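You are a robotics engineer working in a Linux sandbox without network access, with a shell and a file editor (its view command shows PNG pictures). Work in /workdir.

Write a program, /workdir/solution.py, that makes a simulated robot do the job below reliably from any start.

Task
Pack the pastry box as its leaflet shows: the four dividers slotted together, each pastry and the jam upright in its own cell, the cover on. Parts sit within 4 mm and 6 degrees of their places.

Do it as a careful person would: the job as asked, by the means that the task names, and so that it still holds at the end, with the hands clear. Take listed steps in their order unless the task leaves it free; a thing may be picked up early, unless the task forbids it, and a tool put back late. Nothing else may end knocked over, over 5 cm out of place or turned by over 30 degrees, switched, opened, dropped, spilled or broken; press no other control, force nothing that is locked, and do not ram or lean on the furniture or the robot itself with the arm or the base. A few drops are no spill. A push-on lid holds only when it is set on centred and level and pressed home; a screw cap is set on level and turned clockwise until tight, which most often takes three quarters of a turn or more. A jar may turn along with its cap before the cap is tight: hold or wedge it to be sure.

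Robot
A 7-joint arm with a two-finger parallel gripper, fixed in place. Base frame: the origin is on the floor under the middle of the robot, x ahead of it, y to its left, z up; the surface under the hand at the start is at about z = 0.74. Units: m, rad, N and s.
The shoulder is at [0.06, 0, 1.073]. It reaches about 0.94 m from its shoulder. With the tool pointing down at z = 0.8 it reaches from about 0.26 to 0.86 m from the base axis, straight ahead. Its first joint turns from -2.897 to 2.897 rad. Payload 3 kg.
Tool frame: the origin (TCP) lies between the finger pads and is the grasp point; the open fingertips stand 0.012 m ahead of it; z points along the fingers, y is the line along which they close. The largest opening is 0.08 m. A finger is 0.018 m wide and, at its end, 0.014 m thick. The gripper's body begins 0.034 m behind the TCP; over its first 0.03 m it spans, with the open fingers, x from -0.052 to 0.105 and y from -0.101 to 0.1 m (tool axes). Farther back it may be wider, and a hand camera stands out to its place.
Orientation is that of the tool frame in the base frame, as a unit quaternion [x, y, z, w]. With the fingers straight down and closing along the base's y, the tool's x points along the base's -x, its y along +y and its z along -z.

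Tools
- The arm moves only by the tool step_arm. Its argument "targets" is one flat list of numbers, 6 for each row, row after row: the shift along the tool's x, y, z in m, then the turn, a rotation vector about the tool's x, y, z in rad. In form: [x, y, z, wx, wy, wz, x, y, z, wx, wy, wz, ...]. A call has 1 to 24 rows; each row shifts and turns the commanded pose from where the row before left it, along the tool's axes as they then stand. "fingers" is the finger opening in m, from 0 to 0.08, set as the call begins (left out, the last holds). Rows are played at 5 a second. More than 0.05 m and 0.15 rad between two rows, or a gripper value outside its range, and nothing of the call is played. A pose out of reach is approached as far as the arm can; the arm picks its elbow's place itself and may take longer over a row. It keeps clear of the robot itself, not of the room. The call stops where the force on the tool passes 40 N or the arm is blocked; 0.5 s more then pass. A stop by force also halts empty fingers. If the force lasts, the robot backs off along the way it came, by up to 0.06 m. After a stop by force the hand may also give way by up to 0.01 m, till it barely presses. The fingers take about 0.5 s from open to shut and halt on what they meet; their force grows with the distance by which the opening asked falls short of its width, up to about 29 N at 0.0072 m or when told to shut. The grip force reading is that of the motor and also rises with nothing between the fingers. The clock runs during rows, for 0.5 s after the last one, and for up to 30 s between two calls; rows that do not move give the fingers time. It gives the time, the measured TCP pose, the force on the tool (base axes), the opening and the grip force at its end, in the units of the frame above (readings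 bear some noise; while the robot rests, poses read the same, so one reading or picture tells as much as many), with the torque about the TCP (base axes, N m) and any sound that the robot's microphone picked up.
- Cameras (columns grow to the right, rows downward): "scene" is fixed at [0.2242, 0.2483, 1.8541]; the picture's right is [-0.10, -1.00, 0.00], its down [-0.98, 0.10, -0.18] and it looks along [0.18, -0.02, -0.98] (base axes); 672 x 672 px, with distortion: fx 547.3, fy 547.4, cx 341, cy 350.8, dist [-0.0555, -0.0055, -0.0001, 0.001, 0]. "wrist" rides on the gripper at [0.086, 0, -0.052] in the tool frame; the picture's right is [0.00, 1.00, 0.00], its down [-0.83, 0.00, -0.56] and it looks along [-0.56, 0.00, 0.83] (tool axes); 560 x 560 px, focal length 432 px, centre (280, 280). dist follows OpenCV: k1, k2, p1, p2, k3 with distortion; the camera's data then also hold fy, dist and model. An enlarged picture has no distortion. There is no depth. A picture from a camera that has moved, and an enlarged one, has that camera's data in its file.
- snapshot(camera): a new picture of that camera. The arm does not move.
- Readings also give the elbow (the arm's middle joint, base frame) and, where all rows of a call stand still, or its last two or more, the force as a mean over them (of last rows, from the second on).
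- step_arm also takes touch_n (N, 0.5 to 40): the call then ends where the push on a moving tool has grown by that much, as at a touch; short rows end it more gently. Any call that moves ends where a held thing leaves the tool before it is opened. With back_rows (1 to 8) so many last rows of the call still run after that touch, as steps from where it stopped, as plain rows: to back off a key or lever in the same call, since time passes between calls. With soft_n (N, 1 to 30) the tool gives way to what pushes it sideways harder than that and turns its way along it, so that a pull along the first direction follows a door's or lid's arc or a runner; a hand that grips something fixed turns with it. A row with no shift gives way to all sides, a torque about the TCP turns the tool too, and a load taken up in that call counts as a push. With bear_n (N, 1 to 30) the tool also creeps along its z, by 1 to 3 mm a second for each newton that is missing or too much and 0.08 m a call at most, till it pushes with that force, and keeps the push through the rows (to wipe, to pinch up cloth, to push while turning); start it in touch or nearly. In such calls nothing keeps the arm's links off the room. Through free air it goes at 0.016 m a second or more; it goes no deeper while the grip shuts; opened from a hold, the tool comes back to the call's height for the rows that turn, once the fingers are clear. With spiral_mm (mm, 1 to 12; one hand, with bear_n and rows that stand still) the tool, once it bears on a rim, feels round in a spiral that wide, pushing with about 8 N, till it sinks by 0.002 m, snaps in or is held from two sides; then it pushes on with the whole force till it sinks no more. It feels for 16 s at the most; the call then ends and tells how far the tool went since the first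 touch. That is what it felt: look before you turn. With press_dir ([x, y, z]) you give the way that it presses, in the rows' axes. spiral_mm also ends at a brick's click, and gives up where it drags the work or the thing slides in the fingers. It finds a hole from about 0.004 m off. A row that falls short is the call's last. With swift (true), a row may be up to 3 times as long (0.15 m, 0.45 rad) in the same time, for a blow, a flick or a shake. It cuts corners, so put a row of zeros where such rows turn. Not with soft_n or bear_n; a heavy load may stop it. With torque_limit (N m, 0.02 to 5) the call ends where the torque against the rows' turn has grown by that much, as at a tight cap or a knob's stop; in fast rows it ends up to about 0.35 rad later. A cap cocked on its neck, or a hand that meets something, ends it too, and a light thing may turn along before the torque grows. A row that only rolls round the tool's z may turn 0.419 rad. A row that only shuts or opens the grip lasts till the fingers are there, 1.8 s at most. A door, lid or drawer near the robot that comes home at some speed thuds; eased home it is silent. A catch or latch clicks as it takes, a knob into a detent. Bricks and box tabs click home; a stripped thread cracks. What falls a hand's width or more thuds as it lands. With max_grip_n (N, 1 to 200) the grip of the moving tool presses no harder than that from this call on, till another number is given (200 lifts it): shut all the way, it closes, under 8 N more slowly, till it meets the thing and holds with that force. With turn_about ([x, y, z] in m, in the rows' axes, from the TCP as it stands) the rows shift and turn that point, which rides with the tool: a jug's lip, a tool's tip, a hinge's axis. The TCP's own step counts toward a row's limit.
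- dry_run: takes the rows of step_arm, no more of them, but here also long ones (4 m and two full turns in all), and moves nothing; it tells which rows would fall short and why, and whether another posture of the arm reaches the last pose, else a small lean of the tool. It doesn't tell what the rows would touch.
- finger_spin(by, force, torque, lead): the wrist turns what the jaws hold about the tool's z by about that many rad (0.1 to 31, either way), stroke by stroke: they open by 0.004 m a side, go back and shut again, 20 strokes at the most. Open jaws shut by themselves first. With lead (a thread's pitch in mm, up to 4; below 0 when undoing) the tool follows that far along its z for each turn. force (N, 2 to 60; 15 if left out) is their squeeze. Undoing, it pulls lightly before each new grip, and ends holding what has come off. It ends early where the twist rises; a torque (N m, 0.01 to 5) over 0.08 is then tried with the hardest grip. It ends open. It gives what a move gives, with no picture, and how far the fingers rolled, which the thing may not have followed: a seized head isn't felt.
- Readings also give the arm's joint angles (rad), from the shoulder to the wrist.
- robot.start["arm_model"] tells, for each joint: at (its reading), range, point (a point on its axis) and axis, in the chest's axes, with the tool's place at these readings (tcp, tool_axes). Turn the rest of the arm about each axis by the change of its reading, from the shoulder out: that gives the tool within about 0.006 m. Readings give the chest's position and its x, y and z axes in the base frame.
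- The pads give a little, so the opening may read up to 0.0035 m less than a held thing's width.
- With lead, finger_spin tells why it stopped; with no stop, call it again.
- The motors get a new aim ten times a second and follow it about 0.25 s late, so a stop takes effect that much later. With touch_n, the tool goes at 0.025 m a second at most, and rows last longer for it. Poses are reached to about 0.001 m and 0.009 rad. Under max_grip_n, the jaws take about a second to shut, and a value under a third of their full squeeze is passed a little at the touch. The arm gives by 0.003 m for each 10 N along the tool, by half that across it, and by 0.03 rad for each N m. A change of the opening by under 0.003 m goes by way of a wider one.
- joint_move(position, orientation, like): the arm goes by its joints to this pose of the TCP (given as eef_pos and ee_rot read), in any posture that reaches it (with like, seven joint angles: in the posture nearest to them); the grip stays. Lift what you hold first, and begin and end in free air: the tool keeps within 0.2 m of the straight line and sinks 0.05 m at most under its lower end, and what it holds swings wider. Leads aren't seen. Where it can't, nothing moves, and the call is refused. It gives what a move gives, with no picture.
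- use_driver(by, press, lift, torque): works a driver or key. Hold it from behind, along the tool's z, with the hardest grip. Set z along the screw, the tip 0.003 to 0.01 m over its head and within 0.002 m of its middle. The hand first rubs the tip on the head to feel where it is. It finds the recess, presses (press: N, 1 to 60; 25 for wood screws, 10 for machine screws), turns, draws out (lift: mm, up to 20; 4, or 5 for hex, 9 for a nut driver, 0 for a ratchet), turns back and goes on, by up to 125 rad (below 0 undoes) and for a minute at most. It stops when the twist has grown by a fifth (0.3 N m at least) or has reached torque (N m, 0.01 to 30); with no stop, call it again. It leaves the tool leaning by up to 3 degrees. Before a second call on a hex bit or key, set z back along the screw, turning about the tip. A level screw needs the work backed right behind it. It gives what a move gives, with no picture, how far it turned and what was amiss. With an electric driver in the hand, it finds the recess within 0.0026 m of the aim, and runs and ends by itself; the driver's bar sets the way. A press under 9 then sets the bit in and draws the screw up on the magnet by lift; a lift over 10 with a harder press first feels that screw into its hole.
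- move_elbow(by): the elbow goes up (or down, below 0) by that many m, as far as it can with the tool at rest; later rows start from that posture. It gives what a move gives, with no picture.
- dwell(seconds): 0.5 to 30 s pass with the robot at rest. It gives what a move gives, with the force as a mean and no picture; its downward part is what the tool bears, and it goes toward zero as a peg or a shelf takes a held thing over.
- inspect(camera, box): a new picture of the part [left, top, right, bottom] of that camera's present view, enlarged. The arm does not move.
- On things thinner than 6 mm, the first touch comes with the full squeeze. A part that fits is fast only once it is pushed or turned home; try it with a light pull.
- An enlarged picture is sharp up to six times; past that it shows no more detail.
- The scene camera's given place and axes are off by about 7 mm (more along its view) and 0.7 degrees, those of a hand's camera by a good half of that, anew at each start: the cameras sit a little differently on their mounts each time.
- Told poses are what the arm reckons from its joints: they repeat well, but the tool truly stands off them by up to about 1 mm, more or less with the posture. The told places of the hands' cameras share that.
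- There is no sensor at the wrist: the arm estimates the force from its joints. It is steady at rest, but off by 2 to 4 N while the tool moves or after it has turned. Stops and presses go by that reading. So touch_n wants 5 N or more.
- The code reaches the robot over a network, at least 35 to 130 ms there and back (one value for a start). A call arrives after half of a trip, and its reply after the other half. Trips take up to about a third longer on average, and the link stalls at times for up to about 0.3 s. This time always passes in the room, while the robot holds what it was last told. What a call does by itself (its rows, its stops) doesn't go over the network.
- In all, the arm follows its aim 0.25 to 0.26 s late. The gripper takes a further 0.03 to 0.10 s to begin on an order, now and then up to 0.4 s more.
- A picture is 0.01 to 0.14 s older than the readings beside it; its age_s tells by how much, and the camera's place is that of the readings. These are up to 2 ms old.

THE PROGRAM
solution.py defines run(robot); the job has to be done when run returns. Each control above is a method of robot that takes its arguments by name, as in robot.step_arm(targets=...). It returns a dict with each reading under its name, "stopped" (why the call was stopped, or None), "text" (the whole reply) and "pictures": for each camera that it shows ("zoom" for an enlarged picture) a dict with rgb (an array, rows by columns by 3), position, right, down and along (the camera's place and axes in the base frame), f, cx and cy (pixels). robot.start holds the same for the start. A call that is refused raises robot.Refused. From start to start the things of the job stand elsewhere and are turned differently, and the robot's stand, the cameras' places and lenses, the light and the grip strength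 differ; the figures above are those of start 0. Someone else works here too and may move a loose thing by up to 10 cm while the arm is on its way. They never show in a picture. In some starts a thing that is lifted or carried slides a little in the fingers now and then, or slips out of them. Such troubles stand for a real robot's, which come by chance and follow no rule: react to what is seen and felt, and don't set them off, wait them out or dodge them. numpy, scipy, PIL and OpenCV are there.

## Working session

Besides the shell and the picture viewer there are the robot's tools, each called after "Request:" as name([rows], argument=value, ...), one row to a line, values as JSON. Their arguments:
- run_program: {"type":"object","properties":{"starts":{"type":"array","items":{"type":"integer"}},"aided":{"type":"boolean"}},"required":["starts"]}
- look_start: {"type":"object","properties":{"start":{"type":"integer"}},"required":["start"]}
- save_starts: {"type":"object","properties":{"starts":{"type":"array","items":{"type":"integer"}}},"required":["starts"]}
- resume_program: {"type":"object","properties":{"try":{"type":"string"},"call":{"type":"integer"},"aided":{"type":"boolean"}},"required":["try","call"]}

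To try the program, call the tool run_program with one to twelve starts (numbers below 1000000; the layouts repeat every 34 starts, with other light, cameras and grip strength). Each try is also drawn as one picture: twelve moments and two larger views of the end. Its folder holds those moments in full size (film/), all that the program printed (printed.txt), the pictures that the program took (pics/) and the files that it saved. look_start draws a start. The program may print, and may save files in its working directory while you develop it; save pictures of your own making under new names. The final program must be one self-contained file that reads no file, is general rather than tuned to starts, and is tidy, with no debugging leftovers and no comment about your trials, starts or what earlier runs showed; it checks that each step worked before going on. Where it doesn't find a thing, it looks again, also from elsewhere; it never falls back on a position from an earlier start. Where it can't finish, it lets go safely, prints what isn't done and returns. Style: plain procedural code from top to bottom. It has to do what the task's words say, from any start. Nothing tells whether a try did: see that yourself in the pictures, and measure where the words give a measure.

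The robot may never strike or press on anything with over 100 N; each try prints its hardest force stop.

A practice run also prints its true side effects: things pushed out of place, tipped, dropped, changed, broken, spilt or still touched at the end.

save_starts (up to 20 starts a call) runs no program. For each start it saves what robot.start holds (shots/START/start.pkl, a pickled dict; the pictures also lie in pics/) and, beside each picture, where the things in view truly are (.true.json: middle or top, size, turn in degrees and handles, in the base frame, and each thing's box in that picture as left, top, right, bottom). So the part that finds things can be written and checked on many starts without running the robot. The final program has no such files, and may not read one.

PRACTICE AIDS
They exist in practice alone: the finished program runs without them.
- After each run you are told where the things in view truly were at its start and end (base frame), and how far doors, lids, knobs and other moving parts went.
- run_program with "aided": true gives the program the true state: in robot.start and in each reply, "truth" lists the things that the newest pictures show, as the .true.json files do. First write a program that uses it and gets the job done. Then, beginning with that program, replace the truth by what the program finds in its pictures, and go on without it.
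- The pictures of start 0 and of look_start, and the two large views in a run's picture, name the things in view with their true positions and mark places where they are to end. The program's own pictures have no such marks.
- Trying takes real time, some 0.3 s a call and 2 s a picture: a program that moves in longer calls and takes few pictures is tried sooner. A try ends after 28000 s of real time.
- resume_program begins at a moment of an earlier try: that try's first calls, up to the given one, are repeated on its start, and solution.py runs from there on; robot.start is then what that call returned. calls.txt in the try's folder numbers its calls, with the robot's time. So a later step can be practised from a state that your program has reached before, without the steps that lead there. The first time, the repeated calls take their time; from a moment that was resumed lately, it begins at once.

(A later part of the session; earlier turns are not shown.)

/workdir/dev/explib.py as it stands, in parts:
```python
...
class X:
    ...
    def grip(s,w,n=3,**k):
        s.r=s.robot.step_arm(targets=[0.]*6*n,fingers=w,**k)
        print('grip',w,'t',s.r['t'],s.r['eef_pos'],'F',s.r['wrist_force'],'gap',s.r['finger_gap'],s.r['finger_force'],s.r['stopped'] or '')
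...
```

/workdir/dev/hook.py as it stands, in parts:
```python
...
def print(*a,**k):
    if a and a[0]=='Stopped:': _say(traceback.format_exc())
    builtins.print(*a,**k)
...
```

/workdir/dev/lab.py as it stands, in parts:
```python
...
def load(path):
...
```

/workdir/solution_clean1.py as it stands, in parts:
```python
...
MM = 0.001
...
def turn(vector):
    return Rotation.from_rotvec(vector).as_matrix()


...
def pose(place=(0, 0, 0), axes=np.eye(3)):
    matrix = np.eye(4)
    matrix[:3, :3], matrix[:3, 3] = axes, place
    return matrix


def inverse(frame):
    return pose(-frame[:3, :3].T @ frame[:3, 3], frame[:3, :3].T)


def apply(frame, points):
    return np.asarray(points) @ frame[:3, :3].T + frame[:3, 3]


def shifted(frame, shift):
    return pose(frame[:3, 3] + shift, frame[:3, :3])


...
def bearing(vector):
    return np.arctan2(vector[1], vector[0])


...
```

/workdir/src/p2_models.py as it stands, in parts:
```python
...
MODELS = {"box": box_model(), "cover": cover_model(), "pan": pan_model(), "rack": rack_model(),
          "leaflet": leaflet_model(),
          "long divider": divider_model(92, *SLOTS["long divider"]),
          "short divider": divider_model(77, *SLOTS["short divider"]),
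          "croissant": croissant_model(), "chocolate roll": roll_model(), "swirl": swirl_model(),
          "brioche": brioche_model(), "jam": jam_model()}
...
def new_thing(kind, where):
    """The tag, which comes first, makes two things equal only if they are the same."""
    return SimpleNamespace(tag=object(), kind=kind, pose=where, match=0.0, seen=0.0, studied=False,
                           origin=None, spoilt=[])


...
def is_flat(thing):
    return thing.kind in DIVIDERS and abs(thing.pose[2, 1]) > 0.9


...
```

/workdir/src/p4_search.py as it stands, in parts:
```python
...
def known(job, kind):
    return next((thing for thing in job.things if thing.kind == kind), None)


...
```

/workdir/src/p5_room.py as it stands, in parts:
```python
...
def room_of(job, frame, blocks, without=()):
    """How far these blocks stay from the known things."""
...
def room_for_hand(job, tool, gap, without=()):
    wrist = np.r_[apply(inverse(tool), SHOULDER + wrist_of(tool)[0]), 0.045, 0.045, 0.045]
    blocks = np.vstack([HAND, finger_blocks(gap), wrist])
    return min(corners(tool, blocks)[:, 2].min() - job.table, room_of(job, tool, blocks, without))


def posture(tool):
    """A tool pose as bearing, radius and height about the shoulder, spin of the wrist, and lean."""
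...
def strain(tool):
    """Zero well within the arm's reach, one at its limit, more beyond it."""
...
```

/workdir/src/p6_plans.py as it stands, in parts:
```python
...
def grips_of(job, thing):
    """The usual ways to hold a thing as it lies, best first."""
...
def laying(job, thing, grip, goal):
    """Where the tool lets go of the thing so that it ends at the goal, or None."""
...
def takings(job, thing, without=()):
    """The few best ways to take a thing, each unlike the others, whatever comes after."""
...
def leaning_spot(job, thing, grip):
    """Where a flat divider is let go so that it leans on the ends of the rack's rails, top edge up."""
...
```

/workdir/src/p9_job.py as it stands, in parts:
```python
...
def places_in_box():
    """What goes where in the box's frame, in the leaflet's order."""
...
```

```bash
cd /workdir && cat src/p4_search.py
```

```text
# ---------------------------------------------------------------- searching pictures for things

GRID = 2.5 * MM
WAIST = 16 * MM * Z


def open_pixels(job, view, hiders):
    """The part of a picture that neither the fingers nor these things cover."""
    mask = np.ones(view.maps.shape[:2], np.uint8)
    solids = [(view.tool, grown(finger_blocks(view.gap), job.doubt))]
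    for frame, blocks in solids + [(thing.pose, MODELS[thing.kind].blocks) for thing in hiders]:
        for points in corners(frame, blocks).reshape(-1, 8, 3):
            if apply(inverse(eye(job, view)), points)[:, 2].min() > 5 * MM:
                cv2.fillConvexPoly(mask, cv2.convexHull(project(job, view, points).astype(np.int32)), 0)
    return cv2.erode(mask, np.ones((7, 7)), borderValue=0)


def skin(job, thing, view):
    """Points on the surface of a pastry, one for every few pixels in which this view shows it."""
    camera = inverse(thing.pose) @ eye(job, view)
    pixels = 4 * np.argwhere((open_pixels(job, view, []) > open_pixels(job, view, [thing]))[::4, ::4])[:, ::-1]
    rays = np.c_[(pixels - view.centre) / view.f, np.ones(len(pixels))] @ camera[:3, :3].T
    depth = np.full(len(rays), np.inf)
    for points, _ in MODELS[thing.kind].lumps:
        faces = ConvexHull(points).equations
        slant = rays @ faces[:, :3].T
        meets = (0.8 * MM - faces @ camera[:, 3]) / slant
        enter, leave = np.where(slant < 0, meets, -np.inf).max(1), np.where(slant > 0, meets, np.inf).min(1)
        depth = np.minimum(depth, np.where(enter < leave, enter, np.inf))
    return apply(thing.pose, camera[:3, 3] + (rays * depth[:, None])[np.isfinite(depth)])


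def fine_lines(view):
    """The pattern of fine lines that a view shows, whatever the light."""
    maps = cv2.GaussianBlur(view.maps, (0, 0), 1.2)
    steep = np.minimum(np.hypot(cv2.Sobel(maps, cv2.CV_32F, 0, 1), cv2.Sobel(maps, cv2.CV_32F, 1, 0)).sum(2), 0.6)
    return cv2.GaussianBlur(steep, (0, 0), 1.5) - cv2.GaussianBlur(steep, (0, 0), 6)


def slide_between(job, first, second):
    """How the held pastry has shifted and turned in the plane of the pads from one view to another."""
    def pattern(lines, slide):
        pixels = project(job, first, apply(first.tool @ slide, local)[None]).astype(np.float32)
        found = cv2.remap(lines, pixels, None, cv2.INTER_LINEAR)[0]
        return unit(found - found.mean())

    points = skin(job, new_thing(job.held.kind, first.tool @ job.hold), first)
    local = apply(inverse(first.tool), points)
    local = local[in_sight(job, first, points, job.held) & in_sight(job, second, apply(second.tool, local), job.held)]
    if len(local) < 150:
        return np.eye(4)
    before, lines, best = pattern(fine_lines(first), np.eye(4)), fine_lines(second), np.zeros(3)
    for size, ticks in ((1.3, (4, 4, 9)), (0.5, (2, 2, 2)), (0.2, (2, 2, 2))):
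        steps = best + size * np.array(list(itertools.product(*(range(-k, k + 1) for k in ticks))))
        slides = [pose((x * MM, 0, (z + 10) * MM), turn(0.05 * a * Y)) @ pose(-10 * MM * Z) for x, z, a in steps]
        alike = np.array([pattern(lines, slide) @ before for slide in slides])
        index = np.argmax(alike - 0.004 * np.linalg.norm(steps, axis=1))
        best = steps[index]
    return slides[index] if alike[index] > pattern(lines, np.eye(4)) @ before + 0.12 else np.eye(4)


def new_chart(job, views, middle, reach, hiders=()):
    """A square of the counter, to be drawn from above at any height out of these views."""
    count = int(2 * reach / GRID)
    return SimpleNamespace(views=views, masks=[open_pixels(job, view, hiders) for view in views],
                           origin=np.array(middle[:2]) - count / 2 * GRID, count=count, layers={}, answers={})


def layer(job, chart, height):
    """Colours and their slopes on a level plane, each spot from the view that sees it most steeply."""
    if height not in chart.layers:
        steps = np.arange(chart.count) * GRID
        spots = np.dstack([*np.meshgrid(chart.origin[0] + steps, chart.origin[1] + steps),
                           np.full((chart.count,) * 2, job.table + height * MM)]).astype(np.float32)
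        drawn, best = np.zeros((chart.count, chart.count, 9), np.float32), np.full(spots.shape[:2], np.inf)
        for view, mask in zip(chart.views, chart.masks):
            camera = eye(job, view)[:3, 3]
            pixels = np.clip(project(job, view, spots), -9, 2000).astype(np.float32)
            smooth = cv2.GaussianBlur(view.maps, (0, 0), 0.3 * GRID * view.f / (camera[2] - job.table))
            colours = cv2.remap(smooth, pixels, None, cv2.INTER_LINEAR)
            colours -= np.float32([view.usual[0], job.neutral[1], 0])
            far = np.hypot(spots[..., 0] - camera[0], spots[..., 1] - camera[1]) + 0.3 * camera[2]
            use = (cv2.remap(mask, pixels, None, cv2.INTER_NEAREST) > 0) & (far < best)
            slopes = [cv2.Sobel(colours, cv2.CV_32F, *way, scale=0.25) for way in ((1, 0), (0, 1))]
            np.copyto(drawn, np.dstack([colours, *slopes]), where=use[..., None])
            best[use] = far[use]
        chart.layers[height] = np.ascontiguousarray(drawn.transpose(2, 0, 1)), np.isfinite(best)
    return chart.layers[height]


def has_colour(colour, light, redness):
    """From 0 to 1, given brightness and redness over what is usual in the picture."""
    return np.clip((-redness / 0.3 - 0.5, (redness - 0.08) / 0.15, light / 0.3 - 0.3)[colour], 0, 1)


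def answer(job, chart, height, style, heading):
    """How well each spot shows an edge of this contrast and heading, or with no heading this colour."""
    key = height, style, heading
    if key not in chart.answers:
        drawn, shown = layer(job, chart, height)
        if heading is None:
            worth = has_colour(style, drawn[0], drawn[1])
        else:
            c, s = np.float32(level(heading * np.pi / 12)[:2])
            across, along = c * drawn[3:6] + s * drawn[6:], c * drawn[6:] - s * drawn[3:6]
            weights = CONTRASTS[style]
            strength = (np.tensordot(weights[:3], across, 1) + np.tensordot(weights[3:], np.abs(across), 1)
                        - 1.5 * np.tensordot(np.abs(weights[:3]) + weights[3:], np.abs(along), 1))
            worth = cv2.blur(cv2.dilate(np.clip(strength / 0.2, 0, 1), np.ones((3, 3))), (2, 2))
        chart.answers[key] = np.pad(np.uint8(100 * np.where(shown, worth, 0.25)), 100, constant_values=25)
    return chart.answers[key]


def marks_of(job, kind, rest):
    """What a thing lying so shows from above: rows of (x, y, height, style, heading, weight)."""
    above = SimpleNamespace(tool=pose(Z, turn(np.pi * X)) @ inverse(job.mount), f=1000, centre=np.zeros(2))
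    rows = visible_edges(job, new_thing(kind, rest), above)
    rows = rows[np.abs(rows[:, 5]) < 0.6]
    rows = rows[np.linspace(0, len(rows) - 1, min(len(rows), 90)).astype(int)]
    normal = np.cross(rows[:, 3:6], Z)
    normal *= np.where(np.sum(normal * rows[:, 6:9], axis=1, keepdims=True) < 0, -1, 1)
    patches = MODELS[kind].patches
    return np.vstack([np.c_[rows[:, :3], rows[:, 9], bearing(normal.T), np.full(len(rows), 1 / len(rows))],
                      np.c_[apply(rest, patches[:, :3]), patches[:, 3], np.full(len(patches), np.nan), patches[:, 4]]])


def sweep(job, chart, kind, rest, most):
    """The likeliest poses of such a thing on the chart, best first."""
    shape, marks = MODELS[kind], marks_of(job, kind, rest)
    period = shape.period if abs(rest[2, 2]) > 0.99 else 2 * np.pi
    coarse = 6 if shape.size < 0.15 else 12
    heights = [int(h) for h in np.rint(marks[:, 2] / MM / coarse) * coarse]
    best, facing = np.full((chart.count,) * 2, -np.inf, np.float32), np.zeros((chart.count,) * 2)
    for angle in np.linspace(0, period, max(1, int(period * shape.size / (5 * MM))), endpoint=False):
        cells = np.clip(np.rint(marks[:, :2] @ turn(angle * Z)[:2, :2].T / GRID), -100, 100).astype(int) + 100
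        score = np.zeros_like(best)
        for weight in np.unique(marks[:, 5]):
            total = np.zeros(best.shape, np.uint16)
            for i in np.nonzero(marks[:, 5] == weight)[0]:
                heading = None if np.isnan(marks[i, 4]) else round((marks[i, 4] + angle) * 12 / np.pi) % 24
                x, y = cells[i]
                total += answer(job, chart, heights[i], int(marks[i, 3]), heading)[y:y + chart.count, x:x + chart.count]
            score += total * np.float32(weight / 100)
        facing[score > best] = angle
        best = np.maximum(best, score)
    found = []
    ys, xs = np.nonzero(best == ndimage.maximum_filter(best, 9))
    for i in np.argsort(-best[ys, xs]):
        place = np.r_[chart.origin + GRID * np.array([xs[i], ys[i]]), job.table]
        thing = new_thing(kind, pose(place, turn(facing[ys[i], xs[i]] * Z)) @ rest)
        thing.score = best[ys[i], xs[i]] / np.maximum(marks[:, 5], 0).sum()
        if all(spread(thing.pose, other.pose) > 12 * MM for other in found):
            found.append(thing)
        if len(found) == most:
            break
    return found


def missing(job, kind):
    return COUNTS[kind] - sum(thing.kind == kind for thing in job.things)


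def lacking(job, kinds, family):
    return [kind for kind in family if kind in kinds and missing(job, kind)]


def known(job, kind):
    return next((thing for thing in job.things if thing.kind == kind), None)


def ground(job, place):
    """The height of what a thing at this place stands on."""
    for kind, half, height in (("box", (93, 78), 3), ("pan", (115, 128), 1.3), ("rack", (68, 62), 2)):
        holder = known(job, kind)
        if holder and np.all(np.abs(apply(inverse(holder.pose), place)[:2]) < np.array(half) * MM):
            return job.table + height * MM
    return job.table


def settle(job, thing):
    """Sets a part's height by what it stands on."""
    if thing.kind in DIVIDERS + PASTRIES:
        rest = max(MODELS[thing.kind].rests, key=lambda rest: rest[2, :3] @ thing.pose[2, :3])
        thing.pose = shifted(thing.pose, (ground(job, thing.pose[:3, 3]) + rest[2, 3] - thing.pose[2, 3]) * Z)
    return thing


def judge(job, thing, views, reach, ways=SLIDING):
    """Fits a pastry, and lowers its match as far as its top looks unlike its kind."""
    fit(job, thing, views, reach, ways, apply(thing.pose, WAIST))
    thing.match *= likeness(job, thing, views)
    return thing


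def fit_large(job, thing, views):
    """Until the camera is calibrated the views disagree, even in height, and the best of them judges the match."""
    fit(job, fit(job, thing, views, 20 * MM), views, 6 * MM)
    if job.doubt > MM and thing.seen:
        twins = [fit(job, new_thing(thing.kind, thing.pose), [view], 10 * MM, FREE[[0, 1, 2, 5]]) for view in views]
        thing.match = max(twin.match * min(1, twin.seen / (0.8 * thing.seen)) for twin in twins)
    return thing


def upright_at(job, views, place, kind):
    """Upright pastries of this kind, facing every way, fitted to what lies at this place."""
    guesses = [settle(job, new_thing(kind, pose(place, turn(angle * Z))))
               for angle in np.arange(0, max(MODELS[kind].period, 0.1), np.pi / 4)]
    return [judge(job, guess, views, 9 * MM) for guess in guesses if likeness(job, guess, views) > 0.45]


def filling(job, thing, views):
    """From a half to 1, how far every baked lump of a pastry shows brown within its outline."""
    shares = [1]
    for points, contrast in MODELS[thing.kind].lumps:
        inner = apply(thing.pose, 0.7 * points[::5] + 0.3 * points.mean(0))
        brown = [has_colour(IS_BROWN, 0, sample(view, project(job, view, inner)[None])[0, :, 1] - job.neutral[1] - 0.12)
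                 for view in views]
        shares.append(np.mean(brown) if contrast == BAKED else 1)
    return 0.5 + 0.5 * min(shares)


def roll_in(job, thing, views, reaches):
    """Turns and shifts a pastry from far off onto the strongest edges near its outline."""
    stiffness = np.repeat([1, MODELS[thing.kind].size ** 2], 3) / (8 * MM) ** 2
    for reach in np.array(reaches) * MM:
        found, middle = probe(job, thing, views, reach), apply(thing.pose, WAIST)
        if found is None:
            break
        offset, strength = peaks(found)
        step = solve(slopes_of(found, middle), offset, strength, np.full(len(offset), reach / 3), stiffness)
        thing.pose = moved(thing.pose, step, middle)
        sunk = ground(job, middle) - apply(thing.pose, crust(thing.kind)[::4])[:, 2].min()
        thing.pose = shifted(thing.pose, max(0, sunk - MM) * Z)
        thing.match = np.mean(np.minimum(strength / 0.12, 1) * np.exp(-8 * (offset / reach) ** 2))
    thing.match *= likeness(job, thing, views) ** 0.3 * filling(job, thing, views)
    return thing


def lying_at(job, views, place, kind):
    """Pastries of this kind, tipped every way, fitted to what lies at this place; the best first."""
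    def best(guesses):
        return sorted(guesses, key=lambda guess: -guess.match)

    middle, guesses = np.r_[place[:2], ground(job, place) + 0.02], []
    for reaches in ((14, 10, 8, 6), (8, 8, 6, 6)):
        guesses += [roll_in(job, new_thing(kind, pose(middle, axes) @ pose(-WAIST)), views, reaches)
                    for axes in Rotation.create_group("I").as_matrix()]
        middle = apply(best(guesses)[0].pose, WAIST)
    guesses = [roll_in(job, guess, views, (6, 6, 4, 4)) for guess in best(guesses)[:16]]
    guesses = [judge(job, guess, views, 0, FREE) for guess in best(guesses)[:8] + upright_at(job, views, place, kind)]
    for guess in guesses:
        guess.match *= filling(job, guess, views)
    return best(guess for guess in guesses
                if -4 * MM < apply(guess.pose, crust(kind))[:, 2].min() - ground(job, place) < 30 * MM)


def has_room(job, guess, play=0):
    """Whether a guess keeps out of the counter and of the known things, and repeats none of them."""
    mates = [other for other in job.things if guess.kind in DIVIDERS and other.kind in DIVIDERS]
    overlap = -room_of(job, guess.pose, MODELS[guess.kind].blocks, mates)
    if guess.kind in DIVIDERS:
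        overlap = max(overlap, job.table - corners(guess.pose, MODELS[guess.kind].blocks)[:, 2].min())
    return (overlap - play < (2.5 if guess.kind in DIVIDERS else 6 if is_upright(guess) else 9) * MM
            and not any(alongside(guess, other) for other in mates))


def admit(job, guesses, least):
    """Adds the best of these guesses to the known things, as far as such things are missing."""
    for guess in sorted(guesses, key=lambda guess: -credit(job, guess)):
        in_view = 0.25 if guess.kind in LARGE else 0.45
        if credit(job, guess) > least and missing(job, guess.kind) and guess.seen > in_view and has_room(job, guess):
            job.things.append(guess)


def credit(job, guess):
    """A guess's match, lowered where it lies far from the other things of the job."""
    holder = (guess.kind in PASTRIES and known(job, "pan")) or known(job, "box")
    return guess.match - (2 * max(0, spread(holder.pose, guess.pose) - 0.46) if holder else 0)


def alongside(a, b):
    """Whether two dividers would be much the same piece."""
    local = inverse(a.pose) @ b.pose
    return abs(local[0, 0]) > 0.9 and abs(local[0, 3]) < 0.12 and np.hypot(*local[1:3, 3]) < 9 * MM


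def pastry_spots(job, chart):
    """Places on the chart where something like a pastry lies and none is known, the likeliest first."""
    spots = [spot for kind in ("brioche", "jam", "chocolate roll") for spot in sweep(job, chart, kind, np.eye(4), 14)]
    taken, found = [thing.pose @ pose(WAIST) for thing in job.things if thing.kind in PASTRIES], []
    for spot in sorted(spots, key=lambda spot: -spot.score):
        if all(spread(spot.pose, place) > 12 * MM for place in taken):
            taken.append(spot.pose)
            found.append(spot)
    return found


def fit_fallen(job, thing, views, reaches):
    """Fits a divider that may be tilted, and lowers its match as far as it is hidden or not brown."""
    for reach in reaches:
        fit(job, thing, views, reach * MM, np.kron(np.eye(2), thing.pose[:3, :3].T)[[0, 1, 2, 4, 5]])
    spine = apply(thing.pose, np.linspace(-0.95, 0.95, 24)[:, None] * MODELS[thing.kind].size * X + 5 * MM * Z)
    redness = np.concatenate([sample(view, project(job, view, spine)[None])[0, in_sight(job, view, spine, thing), 1]
                              for view in views] + [[0]])
    thing.match *= has_colour(IS_BROWN, 0, redness - job.neutral[1] - 0.12).mean() * min(1, thing.seen / 0.75)
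    return thing


def fallen_dividers(job, chart, kind):
    """Dividers of this kind, upright, flat or leaning, that may lie on top of other things; the best first."""
    guesses, rests = [], [*MODELS[kind].rests, pose(10 * MM * Z, turn(0.6 * X))]
    for rest, (rise, pitch) in itertools.product(rests, ((4, 0), (15, 0.15), (22, 0))):
        spots = sweep(job, chart, kind, pose(rise * MM * Z, turn(pitch * Y)) @ rest, 40)
        spots = [spot for spot in spots if has_room(job, spot, 12 * MM)]
        guesses += [fit_fallen(job, spot, chart.views, (12, 4)) for spot in spots[:10]]
    for _ in range(2):
        guesses = sorted(guesses, key=lambda guess: -guess.match)[:12]
        for guess in guesses[:4]:
            along, rolls = guess.pose[:3, 0], (-0.15, 0, 0.15) if 0.2 < abs(guess.pose[2, 1]) < 0.95 else (0,)
            for roll, pitch, slide in itertools.product(rolls, (-0.12, 0, 0.12), (-0.025, 0, 0.025)):
                twist = np.r_[slide * along, roll * along + pitch * np.cross(Z, along)]
                start = moved(guess.pose, twist, guess.pose[:3, 3])
                guesses.append(fit_fallen(job, new_thing(kind, start), chart.views, (12, 4)))
    return sorted((guess for guess in guesses if has_room(job, guess)), key=lambda guess: -guess.match)


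def fallen_cover(job, chart):
    """The likeliest pose of a cover that may lie aslant on top of other things."""
    guesses = [guess for rise in (0, 18, 36) for guess in sweep(job, chart, "cover", pose(rise * MM * Z), 2)]
    for guess, reach in itertools.product(guesses, (24, 12, 5)):
        fit(job, guess, chart.views, reach * MM, FREE, apply(guess.pose, 49 * MM * Z))
    cover = max(guesses, key=lambda guess: guess.match * min(1, guess.seen / 0.4))
    read_heading(job, cover, chart.views)
    return cover


def find_upright(job, chart, kinds):
    """Finds the missing dividers and pastries of these kinds that stand upright."""
    admit(job, [fit(job, settle(job, guess), chart.views, 9 * MM) for kind in lacking(job, kinds, DIVIDERS)
                for guess in sweep(job, chart, kind, MODELS[kind].rests[0], 12)], 0.78)
    if kinds := lacking(job, kinds, PASTRIES):
        admit(job, [guess for spot in pastry_spots(job, chart) if spot.score > 0.6
                    for kind in kinds for guess in upright_at(job, chart.views, spot.pose[:3, 3], kind)], 0.7)


def discover(job, views, middle, reach, kinds):
    """Searches the views for the missing things of these kinds, from the large to the small."""
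    chart = new_chart(job, views, middle, reach)
    for kind in lacking(job, kinds, LARGE):
        guesses = sweep(job, chart, kind, MODELS[kind].rests[0], 4)
        admit(job, [fit_large(job, guess, views) for guess in guesses if guess.score > 0.5], 0.6)
        if kind == "cover" and known(job, kind):
            read_heading(job, known(job, kind), views)
    chart = new_chart(job, views, middle, reach, [t for t in job.things if t.kind in ("leaflet", "cover")])
    find_upright(job, chart, kinds)
    return chart
```

```bash
cd /workdir && cat src/p8_scene.py
```

```text
# ---------------------------------------------------------------- keeping track of the things

def survey_counter(job, width=1.0):
    """Views of the counter from high above; each survey looks from other places than the last."""
    shift, radius, distance = ((0, 0.62, 0.52), (0.25, 0.55, 0.45), (0.1, 0.7, 0.45))[job.surveys % 3]
    job.surveys += 1
    sides = job.side + np.arange(-width - shift, width + 0.3, 0.5)
    set_fingers(job, WIDE)
    views = []
    for side in sides[::-1] if posture(job.tool)[0] > job.side else sides:
        spot = SHOULDER * (1, 1, 0) + radius * level(side) + job.table * Z
        if abs(side) < 2.3 and travel(job, viewpoint(spot, 3.1, 0.65, distance)):
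            views.append(look(job))
    return views


def look_round_box(job, box):
    """Views of the box from all sides and at several slants."""
    views, target = [], box.pose[:3, 3] + 0.01 * Z
    for spin, pitch, distance in ((3, 0, 0.3), (3, 0.45, 0.26), (2.2, 0.1, 0.21), (1.5, 0.3, 0.32),
                                  (0.3, -0.1, 0.3), (0, 0.5, 0.26), (-0.6, 0.1, 0.21), (-1.3, 0, 0.3)):
        tool = viewpoint(target, spin, pitch, distance)
        if can_look(job, tool, target) and travel(job, tool):
            views.append(look(job))
    return views


def get_bearings(job):
    """Finds the box, calibrates the camera on it, and then finds all the other things."""
    move(job, [shifted(job.tool, (job.table + 0.4 - job.tool[2, 3]) * Z)])
    for width in (1.0, 1.0, 1.5, 2.0):
        views = survey_counter(job, width)
        middle = SHOULDER + 0.5 / width * level(job.side)
        job.things, job.neutral = [], np.median([view.usual for view in views], axis=0)
        discover(job, views, middle, 0.7 * width ** 0.5, ("leaflet", "box", "cover"))
        box = known(job, "box")
        if box is None or (missing(job, "leaflet") and width < 2):
            continue
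        close = look_round_box(job, box)
        job.things = [box]
        if calibrate(job, box, close + views) >= 5:
            job.doubt = MM
            read_heading(job, box, close)
            discover(job, views, middle, 0.7 * width ** 0.5, LARGE)
            discover(job, views + close, middle, 0.7 * width ** 0.5, PASTRIES)
            return
        job.mount, job.table = MOUNT, TABLE
    job.things = []
    raise RuntimeError("the box was not found")


def over_box(job, frame):
    box = known(job, "box")
    return box is not None and np.all(np.abs(apply(inverse(box.pose), frame[:3, 3])[:2]) < INSIDE)


def contents(job):
    """The things that are in or on the box."""
    return [thing for thing in job.things
            if thing.kind != "box" and thing is not job.held and over_box(job, thing.pose)]


def propped_cover(job):
    """The cover, if it rests on other things and neither on the counter nor on its seat."""
    cover = known(job, "cover")
    return cover if cover and cover.pose[2, 3] > job.table + 4.5 * MM else None


def lose(job, thing):
    """Notes that a thing is no longer where it was; the box takes along what it holds."""
    if thing.kind == "box":
        job.riders = contents(job)
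        job.things = [other for other in job.things if other not in job.riders]
    job.things.remove(thing)
    job.lost.append(thing)


def refit(job, thing, views, reach=4 * MM):
    """Fits a known thing anew. True if it is seen there, False if it is gone, None if that can't be told."""
    before, riders = thing.pose, contents(job) if thing.kind == "box" else []
    fit(job, thing, views, 0 if thing.kind in PASTRIES and not is_upright(thing) else reach)
    if thing.match < 0.5 or thing.seen < (0.55 if thing.kind in PASTRIES else 0.08):
        thing.pose = before
        return False if thing.seen > 0.5 and thing.match < 0.4 else None
    for rider in riders:
        rider.pose = thing.pose @ inverse(before) @ rider.pose
    return True


def refresh(job, views, around, reach=0.2):
    """Fits the loose things near a place anew, and loses those that are gone."""
    loose = [thing for thing in job.things
             if thing is not job.held and thing.kind != "leaflet" and thing not in contents(job)]
    for thing in sorted(loose, key=lambda thing: -MODELS[thing.kind].size):
        if spread(thing.pose, around) < reach + MODELS[thing.kind].size and refit(job, thing, views) is False:
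            lose(job, thing)


def check_contents(job, views):
    """Fits the pastries in the box anew, and loses those that are not where they were laid."""
    for thing in contents(job):
        if thing.kind in PASTRIES and refit(job, thing, views, 6 * MM) is False:
            lose(job, thing)


def check_dividers(job, views):
    """Loses the dividers in the box that no longer stand where they were set."""
    for thing in contents(job):
        if thing.kind in DIVIDERS and is_upright(thing):
            start = thing.pose
            fit(job, thing, views, 2 * MM).pose = start
            if thing.seen > 0.5 and thing.match < 0.58:
                lose(job, thing)


def study_dividers(job, chart, kinds):
    """Sees from close by how the missing dividers lie, where the chart shows one or where one was lost."""
    places = [guess.pose[:3, 3] for kind in lacking(job, kinds, DIVIDERS)
              for guess in fallen_dividers(job, chart, kind)[:1] if guess.match > 0.35]
    for place in places + [thing.pose[:3, 3] for thing in job.lost if thing.kind in DIVIDERS]:
        if (wanted := lacking(job, kinds, DIVIDERS)) and (views := look_closely(job, place)):
            close = new_chart(job, views, place, 0.16)
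            admit(job, [guess for kind in wanted for guess in fallen_dividers(job, close, kind)], 0.55)


def study_pastries(job, chart, kinds):
    """Sees from close by how the missing pastries lie, where the chart shows something like one."""
    def promise(spot):
        return spot.score - 0.6 * min([0.25] + [spread(spot.pose, thing.pose) for thing in job.lost])

    spots = pastry_spots(job, chart) if lacking(job, kinds, PASTRIES) else []
    spots = [spot for spot in sorted(spots, key=promise, reverse=True) if spot.score > 0.7]
    for _ in range(3):
        if not spots or not (kinds := lacking(job, PASTRIES, PASTRIES)):
            return
        near = [spot.pose[:3, 3] for spot in spots if spread(spot.pose, spots[0].pose) < 25 * MM]
        spots = [spot for spot in spots if spread(spot.pose, spots[0].pose) >= 25 * MM]
        views = look_closely(job, np.mean(near, axis=0))
        guesses = [guess for place in near[:2] for kind in kinds if views
                   for guess in lying_at(job, views, place, kind)]
        for guess in guesses:
            guess.studied = True
            if guess.pose[2, 2] > 0.99 and guess.pose[2, 3] < ground(job, guess.pose[:3, 3]) + 3 * MM:
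                guess.pose = pose(guess.pose[:3, 3], swing(guess.pose[:3, 2], Z) @ guess.pose[:3, :3])
                guess.pose = fit(job, settle(job, new_thing(guess.kind, guess.pose)), views, 2 * MM).pose
        admit(job, guesses, 0.5)


def take_stock(job, views, middle, reach, kinds):
    """Adds what the views show of the missing things, the box first. A part that was lost may have
    fallen over, so that it gets a close look."""
    if missing(job, "box"):
        discover(job, views, middle, reach, ["box"])
        box, old = known(job, "box"), next(thing for thing in job.lost if thing.kind == "box")
        if box is None:
            return
        if box.pose[:3, 0] @ old.pose[:3, 0] < 0:
            box.pose = turned_round(box.pose)
        for rider in job.riders:
            rider.pose = box.pose @ inverse(old.pose) @ rider.pose
        job.things += job.riders
    lost = [thing.kind for thing in job.lost]
    kinds = list(kinds) + lost
    chart = discover(job, views, middle, reach, [kind for kind in kinds if kind in LARGE or kind not in lost])
    if not job.held:
        study_dividers(job, chart, kinds)
        study_pastries(job, chart, kinds)
        find_upright(job, chart, lost)
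    job.lost = [thing for thing in job.lost if missing(job, thing.kind)]


def search_at(job, place, kinds):
    """Looks for the missing things of these kinds around a place."""
    views, rack = overlook(job, place, 0.34, 2), known(job, "rack")
    for lost in job.lost:
        if lost.kind == "cover" and missing(job, "cover"):
            cover = fallen_cover(job, new_chart(job, views, place, 0.3))
            cover.origin = lost.origin
            job.things += [cover] if cover.match > 0.62 and cover.seen > 0.3 else []
    refresh(job, views, pose(place))
    check_contents(job, views)
    if set(kinds) & set(DIVIDERS) and rack and spread(rack.pose, pose(place)) < 0.08:
        job.things.remove(rack)
        discover(job, views, place, 0.2, ["rack"])
        job.things += [rack] * missing(job, "rack")
    take_stock(job, views, place, 0.25, kinds)


def find_missing(job, kind):
    """Looks where things were last seen, then at the rack or in the box, then all over the counter."""
    def wanted():
        return [other for other in ("box", kind) if missing(job, other)] + [thing.kind for thing in job.lost]

    if not job.held:
        set_fingers(job, WIDE)
    for thing in list(job.lost):
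        if missing(job, thing.kind):
            search_at(job, thing.pose[:3, 3], [thing.kind])
    if kind in DIVIDERS and missing(job, kind) and known(job, "rack"):
        search_at(job, known(job, "rack").pose[:3, 3], DIVIDERS)
    if wanted() and not job.held:
        if job.lost and known(job, "box"):
            search_at(job, known(job, "box").pose[:3, 3], wanted())
        if wanted():
            take_stock(job, survey_counter(job), SHOULDER + 0.5 * level(job.side), 0.7, wanted() + list(PASTRIES))
    job.things += [thing for thing in job.lost if thing.kind in ("pan", "rack")]
    job.lost = [thing for thing in job.lost if missing(job, thing.kind)]
```

```bash
cd /workdir && sed -i 's/best=max((judge(job,fit(job,new_thing(.rack.,pose(np.r_\[c\[:2\],job.table\],turn(a_\*Z))),vs,6\*MM),vs,2\*MM) for/best=max((fit(job,fit(job,new_thing("rack",pose(np.r_[c[:2],job.table],turn(a_*Z))),vs,8*MM),vs,3*MM) for/' dev/t85.py && timeout 550 python dev/t85.py
```

```text
5000 rack [0.3253 0.6785 0.7399] 134.99778252486539 0.9562990119687552 [('long ', 0, array([-261.,   90.,   13.]), 1), ('short', 180, array([ -0., -15.,  12.]), 0), ('long ', 52, array([-79., -66.,   7.]), -1), ('short', 180, array([  1., -45.,  12.]), 0)]
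5004 rack [0.2891 0.7142 0.7409] 135.04906435309763 0.9671123497757977 [('long ', 0, array([-216.,   90.,   13.]), 74), ('short', 108, array([-1., -8., 12.]), 0), ('long ', 90, array([-1.,  5.,  9.]), 0), ('short', 180, array([ -1., -46.,  12.]), 0)]
5015 rack [0.4314 0.7146 0.741 ] 135.02445625100862 0.9576056341388097 [('long ', 90, array([-0., 55.,  9.]), 0), ('short', 180, array([-339.,  217.,   10.]), 30), ('long ', 0, array([-255.,   45.,   13.]), 25), ('short', 90, array([  1., -38.,   9.]), 0)]
5020 rack [0.3251 0.7492 0.7401] 135.01548656552634 0.9710429370727223 [('long ', 90, array([-18.,  75.,   1.]), 0), ('short', 180, array([ -0., -15.,  12.]), 0), ('long ', 0, array([-265.,   89.,   13.]), 0), ('short', 180, array([ -0., -45.,  12.]), 0)]
5030 rack [0.4305 0.5723 0.7391] 134.9410847110306 0.9526671503908868 [('long ', 0, array([-304.,  122.,   13.]), -69), ('short', 90, array([ 0., -7.,  9.]), 0), ('long ', 0, array([-255.,  141.,   13.]), -69), ('short', 180, array([-291.,  161.,   13.]), 21)]
```

View /workdir/view/a.png

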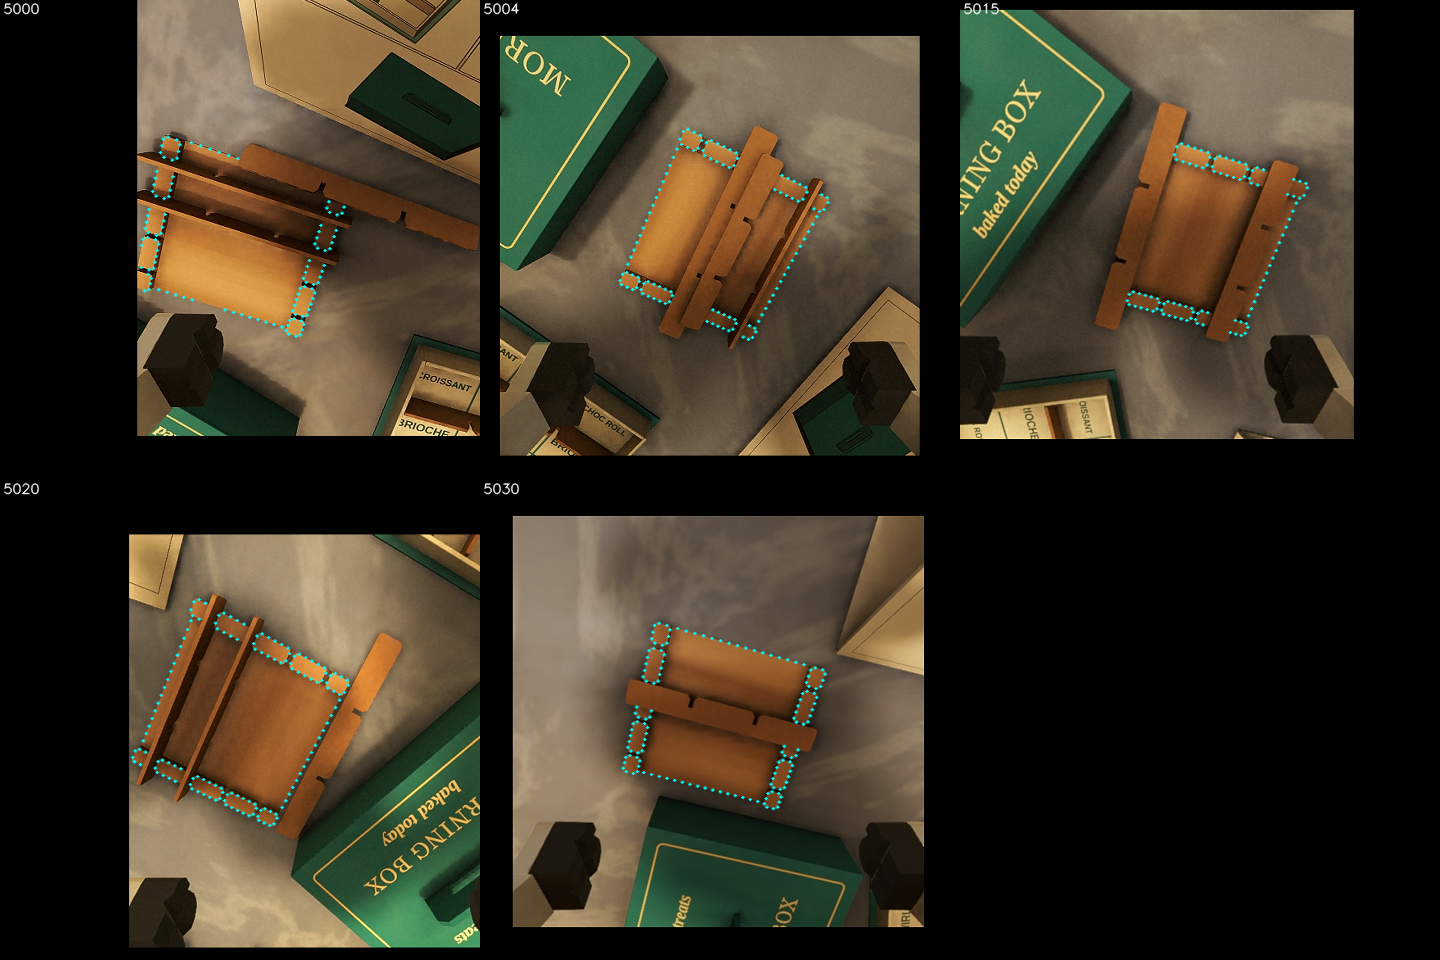

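```bash
cd /workdir && cat > dev/t86.py <<'EOF'
exec(open('/workdir/dev/lab.py').read())
def case(s):
    c=pickle.load(open('/workdir/dev/case%s.pkl'%s,'rb'))
    job=SimpleNamespace(things=[new_thing(k,p) for k,p in c['things']],table=c['table'],tool=c['tool'],side=c['side'],held=None,lost=[],places=places_in_box(),truth=c['truth'],doubt=MM)
    return job
def who(job,tool,gap,wo):
    out=[]
    for t in job.things:
        if t in wo: continue
        j=SimpleNamespace(things=[t],table=0); r=room_for_hand(j,tool,gap)
        if r<.002: out.append('%s %.1f'%(t.kind[:5],r/MM))
    r=room_for_hand(SimpleNamespace(things=[],table=job.table),tool,gap)
    return out+(['table %.1f'%(r/MM)] if r<.002 else [])
if __name__=='__main__':
  for s in ('5000','5004','5015','5020','5030'):
    job=case(s); rack=known(job,'rack'); print('==',s,[(t.kind,np.round(apply(inverse(rack.pose),t.pose[:3,3])*1000),round(np.degrees(bearing((inverse(rack.pose)@t.pose)[:3,0])))) for t in job.things if t.kind in('cover','leaflet','box','pan')], 'r',posture(rack.pose)[1])
    for t in job.things:
        if not is_flat(t): continue
        for flip in (0,1):
            if flip: t.pose=t.pose@pose(axes=turn(np.pi*X))
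            P=takings(job,t); print(t.kind,'flip',flip,'takings',[(round(p.cost,1),round(p.grip.pose[0,3]*1000),leaning_spot(job,t,p.grip) is not None) for p in P])
            if not P and not flip:
                for g in grips_of(job,t)[:14:2]: print('   ',round(g.pose[0,3]*1000),'strain %.1f'%strain(t.pose@g.pose),who(job,t.pose@g.pose,28*MM,[t]))
            for p in P[:2]:
                up=np.sign(t.pose[2,1])*Z
                for side in (-1,1):
                    end = rack.pose @ pose(np.array([0, side * 64.3, 10.5]) * MM, np.c_[np.cross(up, -side * Y), up, -side * Y])
                    tool = pose(end[:3, 3] + 8 * MM * Z, (end @ p.grip.held)[:3, :3])
                    print('     side',side,'tilt %.0f'%np.degrees(np.arccos(-tool[2,2])),'room %.1f'%(room_of(job, shifted(end, -9 * MM * Z), MODELS[t.kind].blocks, [t, rack])/MM),who(job,tool,36*MM,[t]),'strain %.1f'%strain(end@p.grip.held),who(job,end@p.grip.held,28*MM,[t]),bool(laying(job,t,p.grip,end)))
EOF
timeout 550 python dev/t86.py
```

```text
== 5000 [('box', array([-261.,  117.,    0.]), -179), ('cover', array([ 30., 195.,   0.]), -19), ('leaflet', array([-192., -100.,    0.]), 176), ('pan', array([-537.,  124.,    0.]), -180)] r 0.7285594715047801
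long divider flip 0 takings []
    0 strain 0.5 ['short -6.5', 'leafl -30.8', 'rack 1.8']
    -14 strain 0.6 ['short -8.4', 'leafl -30.1', 'rack -0.5']
    14 strain 0.4 ['leafl -31.4']
    -28 strain 0.7 ['short -8.7', 'leafl -29.5', 'rack -0.5']
    28 strain 0.3 ['leafl -32.0']
    -42 strain 0.8 ['short -8.4', 'leafl -28.9']
    42 strain 0.2 ['leafl -32.7']
long divider flip 1 takings []
== 5004 [('box', array([-240.,   98.,    0.]), -106), ('cover', array([ 34., 204.,   0.]), 77), ('pan', array([-537.,  125.,    0.]), 180), ('leaflet', array([-182., -110.,    0.]), 170)] r 0.7500132022621779
short divider flip 0 takings [(np.float64(0.7), 0, False)]
     side -1 tilt 0 room 7.0 ['short -2.1', 'leafl -3.3'] strain 1.5 ['short -6.1', 'leafl -1.1'] False
     side 1 tilt 0 room 16.5 ['cover -6.0'] strain 1.6 ['cover -6.0'] False
short divider flip 1 takings [(np.float64(0.7), 0, False)]
     side -1 tilt 0 room 7.0 ['short -2.1', 'leafl -3.3'] strain 1.5 ['short -6.1', 'leafl -1.1'] False
     side 1 tilt 0 room 16.5 ['cover -6.0'] strain 0.0 ['cover -6.0'] False
long divider flip 0 takings []
    0 strain 1.4 ['short -4.0']
    -14 strain 1.5 ['short -4.0']
    14 strain 1.3 ['short -4.0']
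    -28 strain 1.6 ['short -4.0']
    28 strain 1.2 ['short -4.0']
    -42 strain 1.6 ['short -4.0']
    42 strain 1.1 ['short -4.0']
long divider flip 1 takings []
== 5015 [('box', array([-267.,   69.,    0.]), -155), ('cover', array([ 24., 199.,   0.]), -20), ('leaflet', array([-377.,  -96.,    0.]), -179), ('pan', array([-537.,  125.,    0.]), 180)] r 0.8054068001840039
long divider flip 0 takings [(np.float64(0.0), 0, False), (np.float64(1.2), 0, False)]
     side -1 tilt 0 room 6.1 ['short -4.0'] strain 3.5 ['short 0.5'] False
     side 1 tilt 0 room 10.3 ['cover -0.7'] strain 0.7 [] True
     side -1 tilt 0 room 6.1 ['short -4.0'] strain 3.5 ['short 0.5'] False
     side 1 tilt 0 room 10.3 ['cover -0.7'] strain 0.0 [] True
long divider flip 1 takings [(np.float64(0.0), 0, False), (np.float64(1.2), 0, False)]
     side -1 tilt 0 room 6.1 ['short -4.0'] strain 3.5 ['short 0.5'] False
     side 1 tilt 0 room 10.3 ['cover -0.7'] strain 0.0 [] True
     side -1 tilt 0 room 6.1 ['short -4.0'] strain 3.5 ['short 0.5'] False
     side 1 tilt 0 room 10.3 ['cover -0.7'] strain 0.7 [] True
short divider flip 0 takings []
    0 strain 2.6 []
    -14 strain 2.8 []
    14 strain 2.5 []
    -28 strain 2.9 []
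    28 strain 2.4 []
    -42 strain 3.1 []
    42 strain 2.3 []
short divider flip 1 takings []
== 5020 [('box', array([-264.,  115.,    0.]), 180), ('cover', array([  6., 200.,   0.]), -18), ('leaflet', array([-258., -103.,    0.]), -174), ('pan', array([-561.,  179.,    0.]), -179)] r 0.7946983179370368
long divider flip 0 takings []
    0 strain 1.3 ['cover -5.7', 'rack -0.5', 'table 1.5']
    -14 strain 1.4 ['cover -5.7', 'rack -0.5', 'table 1.5']
    14 strain 1.3 ['cover -5.7', 'rack -0.5', 'table 1.5']
    -28 strain 1.5 ['cover -9.6', 'rack -0.5', 'table 1.5']
    28 strain 1.2 ['cover -5.7', 'rack -0.5', 'table 1.5']
    -42 strain 1.6 ['cover -14.0', 'rack -0.5', 'table 1.5']
    42 strain 1.1 ['cover -5.7', 'rack -6.5', 'table 1.5']
long divider flip 1 takings []
== 5030 [('box', array([-280.,  130.,    0.]), -69), ('cover', array([-53., 178.,   0.]), -89), ('leaflet', array([-281.,  -86.,    0.]), -178), ('pan', array([-537.,  123.,    0.]), -180)] r 0.6817308740439327
short divider flip 0 takings [(np.float64(0.0), 0, True), (np.float64(0.1), 0, True)]
     side -1 tilt 0 room 4.6 [] strain 0.0 [] True
     side 1 tilt 0 room 3.2 ['cover -22.7'] strain 0.2 ['cover -18.2'] False
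     side -1 tilt 0 room 4.6 [] strain 0.0 [] True
     side 1 tilt 0 room 3.2 ['cover -22.7'] strain 0.0 ['cover -18.2'] False
short divider flip 1 takings [(np.float64(0.0), 0, True), (np.float64(0.1), 0, True)]
     side -1 tilt 0 room 4.6 [] strain 0.0 [] True
     side 1 tilt 0 room 3.2 ['cover -22.7'] strain 0.0 ['cover -18.2'] False
     side -1 tilt 0 room 4.6 [] strain 0.0 [] True
     side 1 tilt 0 room 3.2 ['cover -22.7'] strain 0.2 ['cover -18.2'] False
```

```bash
cd /workdir; for d in runs/*/; do if [ -f $d/debug.txt ] && ! grep -q SABOT $d/debug.txt; then n=$(grep -c "STOP.*\(left\|leaves\|slip\|lost\)" $d/debug.txt); if [ $n -gt 0 ]; then echo "$d $(grep -A3 "STOP.*\(left\|leaves\|slip\|lost\)" $d/debug.txt | grep -o "lose [a-z]*" | tr '\n' ' ') | $(tail -1 $d/printed.txt | cut -c1-60)"; fi; fi; done 2>/dev/null | tail -70
```

```text
runs/012_start2/ lose choco  | Stopped: the jam did not get into its place. Not done: jam, 
runs/015_start1/ lose brioc  | The box is packed.
runs/015_start5/ lose choco lose choco lose crois  | The box is packed.
runs/015_start6/ lose choco  | The box is packed.
runs/015_start9/ lose choco  | The box is packed.
runs/020_start0/ lose choco  | Not in place: chocolate roll, swirl, croissant, cover
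runs/020_start10/ lose choco lose choco  | Not in place: chocolate roll, brioche, jam, brioche, chocola
runs/020_start3/ lose choco  | Not in place: chocolate roll, swirl, croissant, cover
runs/020_start7/ lose crois  | The box is packed.
runs/020_start8/ lose choco  | The box is packed.
runs/021_start23/ lose crois lose choco lose choco  | The box is packed.
runs/021_start3/ lose crois  | The box is packed.
runs/022_start10/ lose jam lose choco  | The box is packed.
runs/022_start16/ lose crois lose crois lose crois  | Not in place: croissant, swirl, chocolate roll, brioche, jam
runs/022_start21/ lose choco  | Not in place: croissant
runs/023_start0/ lose jam  | 
runs/023_start18/ lose crois  | 
runs/023_start22/ lose choco  | 
runs/024_start16/ lose choco lose choco lose choco lose swirl lose crois  | The box is packed.
runs/024_start21/ lose choco lose choco lose choco lose choco  | Not in place: chocolate roll
runs/024_start30/ lose choco lose crois  | The box is packed.
runs/025_start32/ lose short  | Not in place: short divider, croissant, swirl, chocolate rol
runs/029_start142/ lose swirl  | The box is packed.
runs/029_start23/ lose choco  | The box is packed.
runs/029_start32/ lose brioc lose choco lose cover  | Not in place: cover
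runs/030_start142/  | Not in place: chocolate roll
runs/030_start2001/  | The box is packed.
runs/035_start10204/ lose crois  | The box is packed.
```

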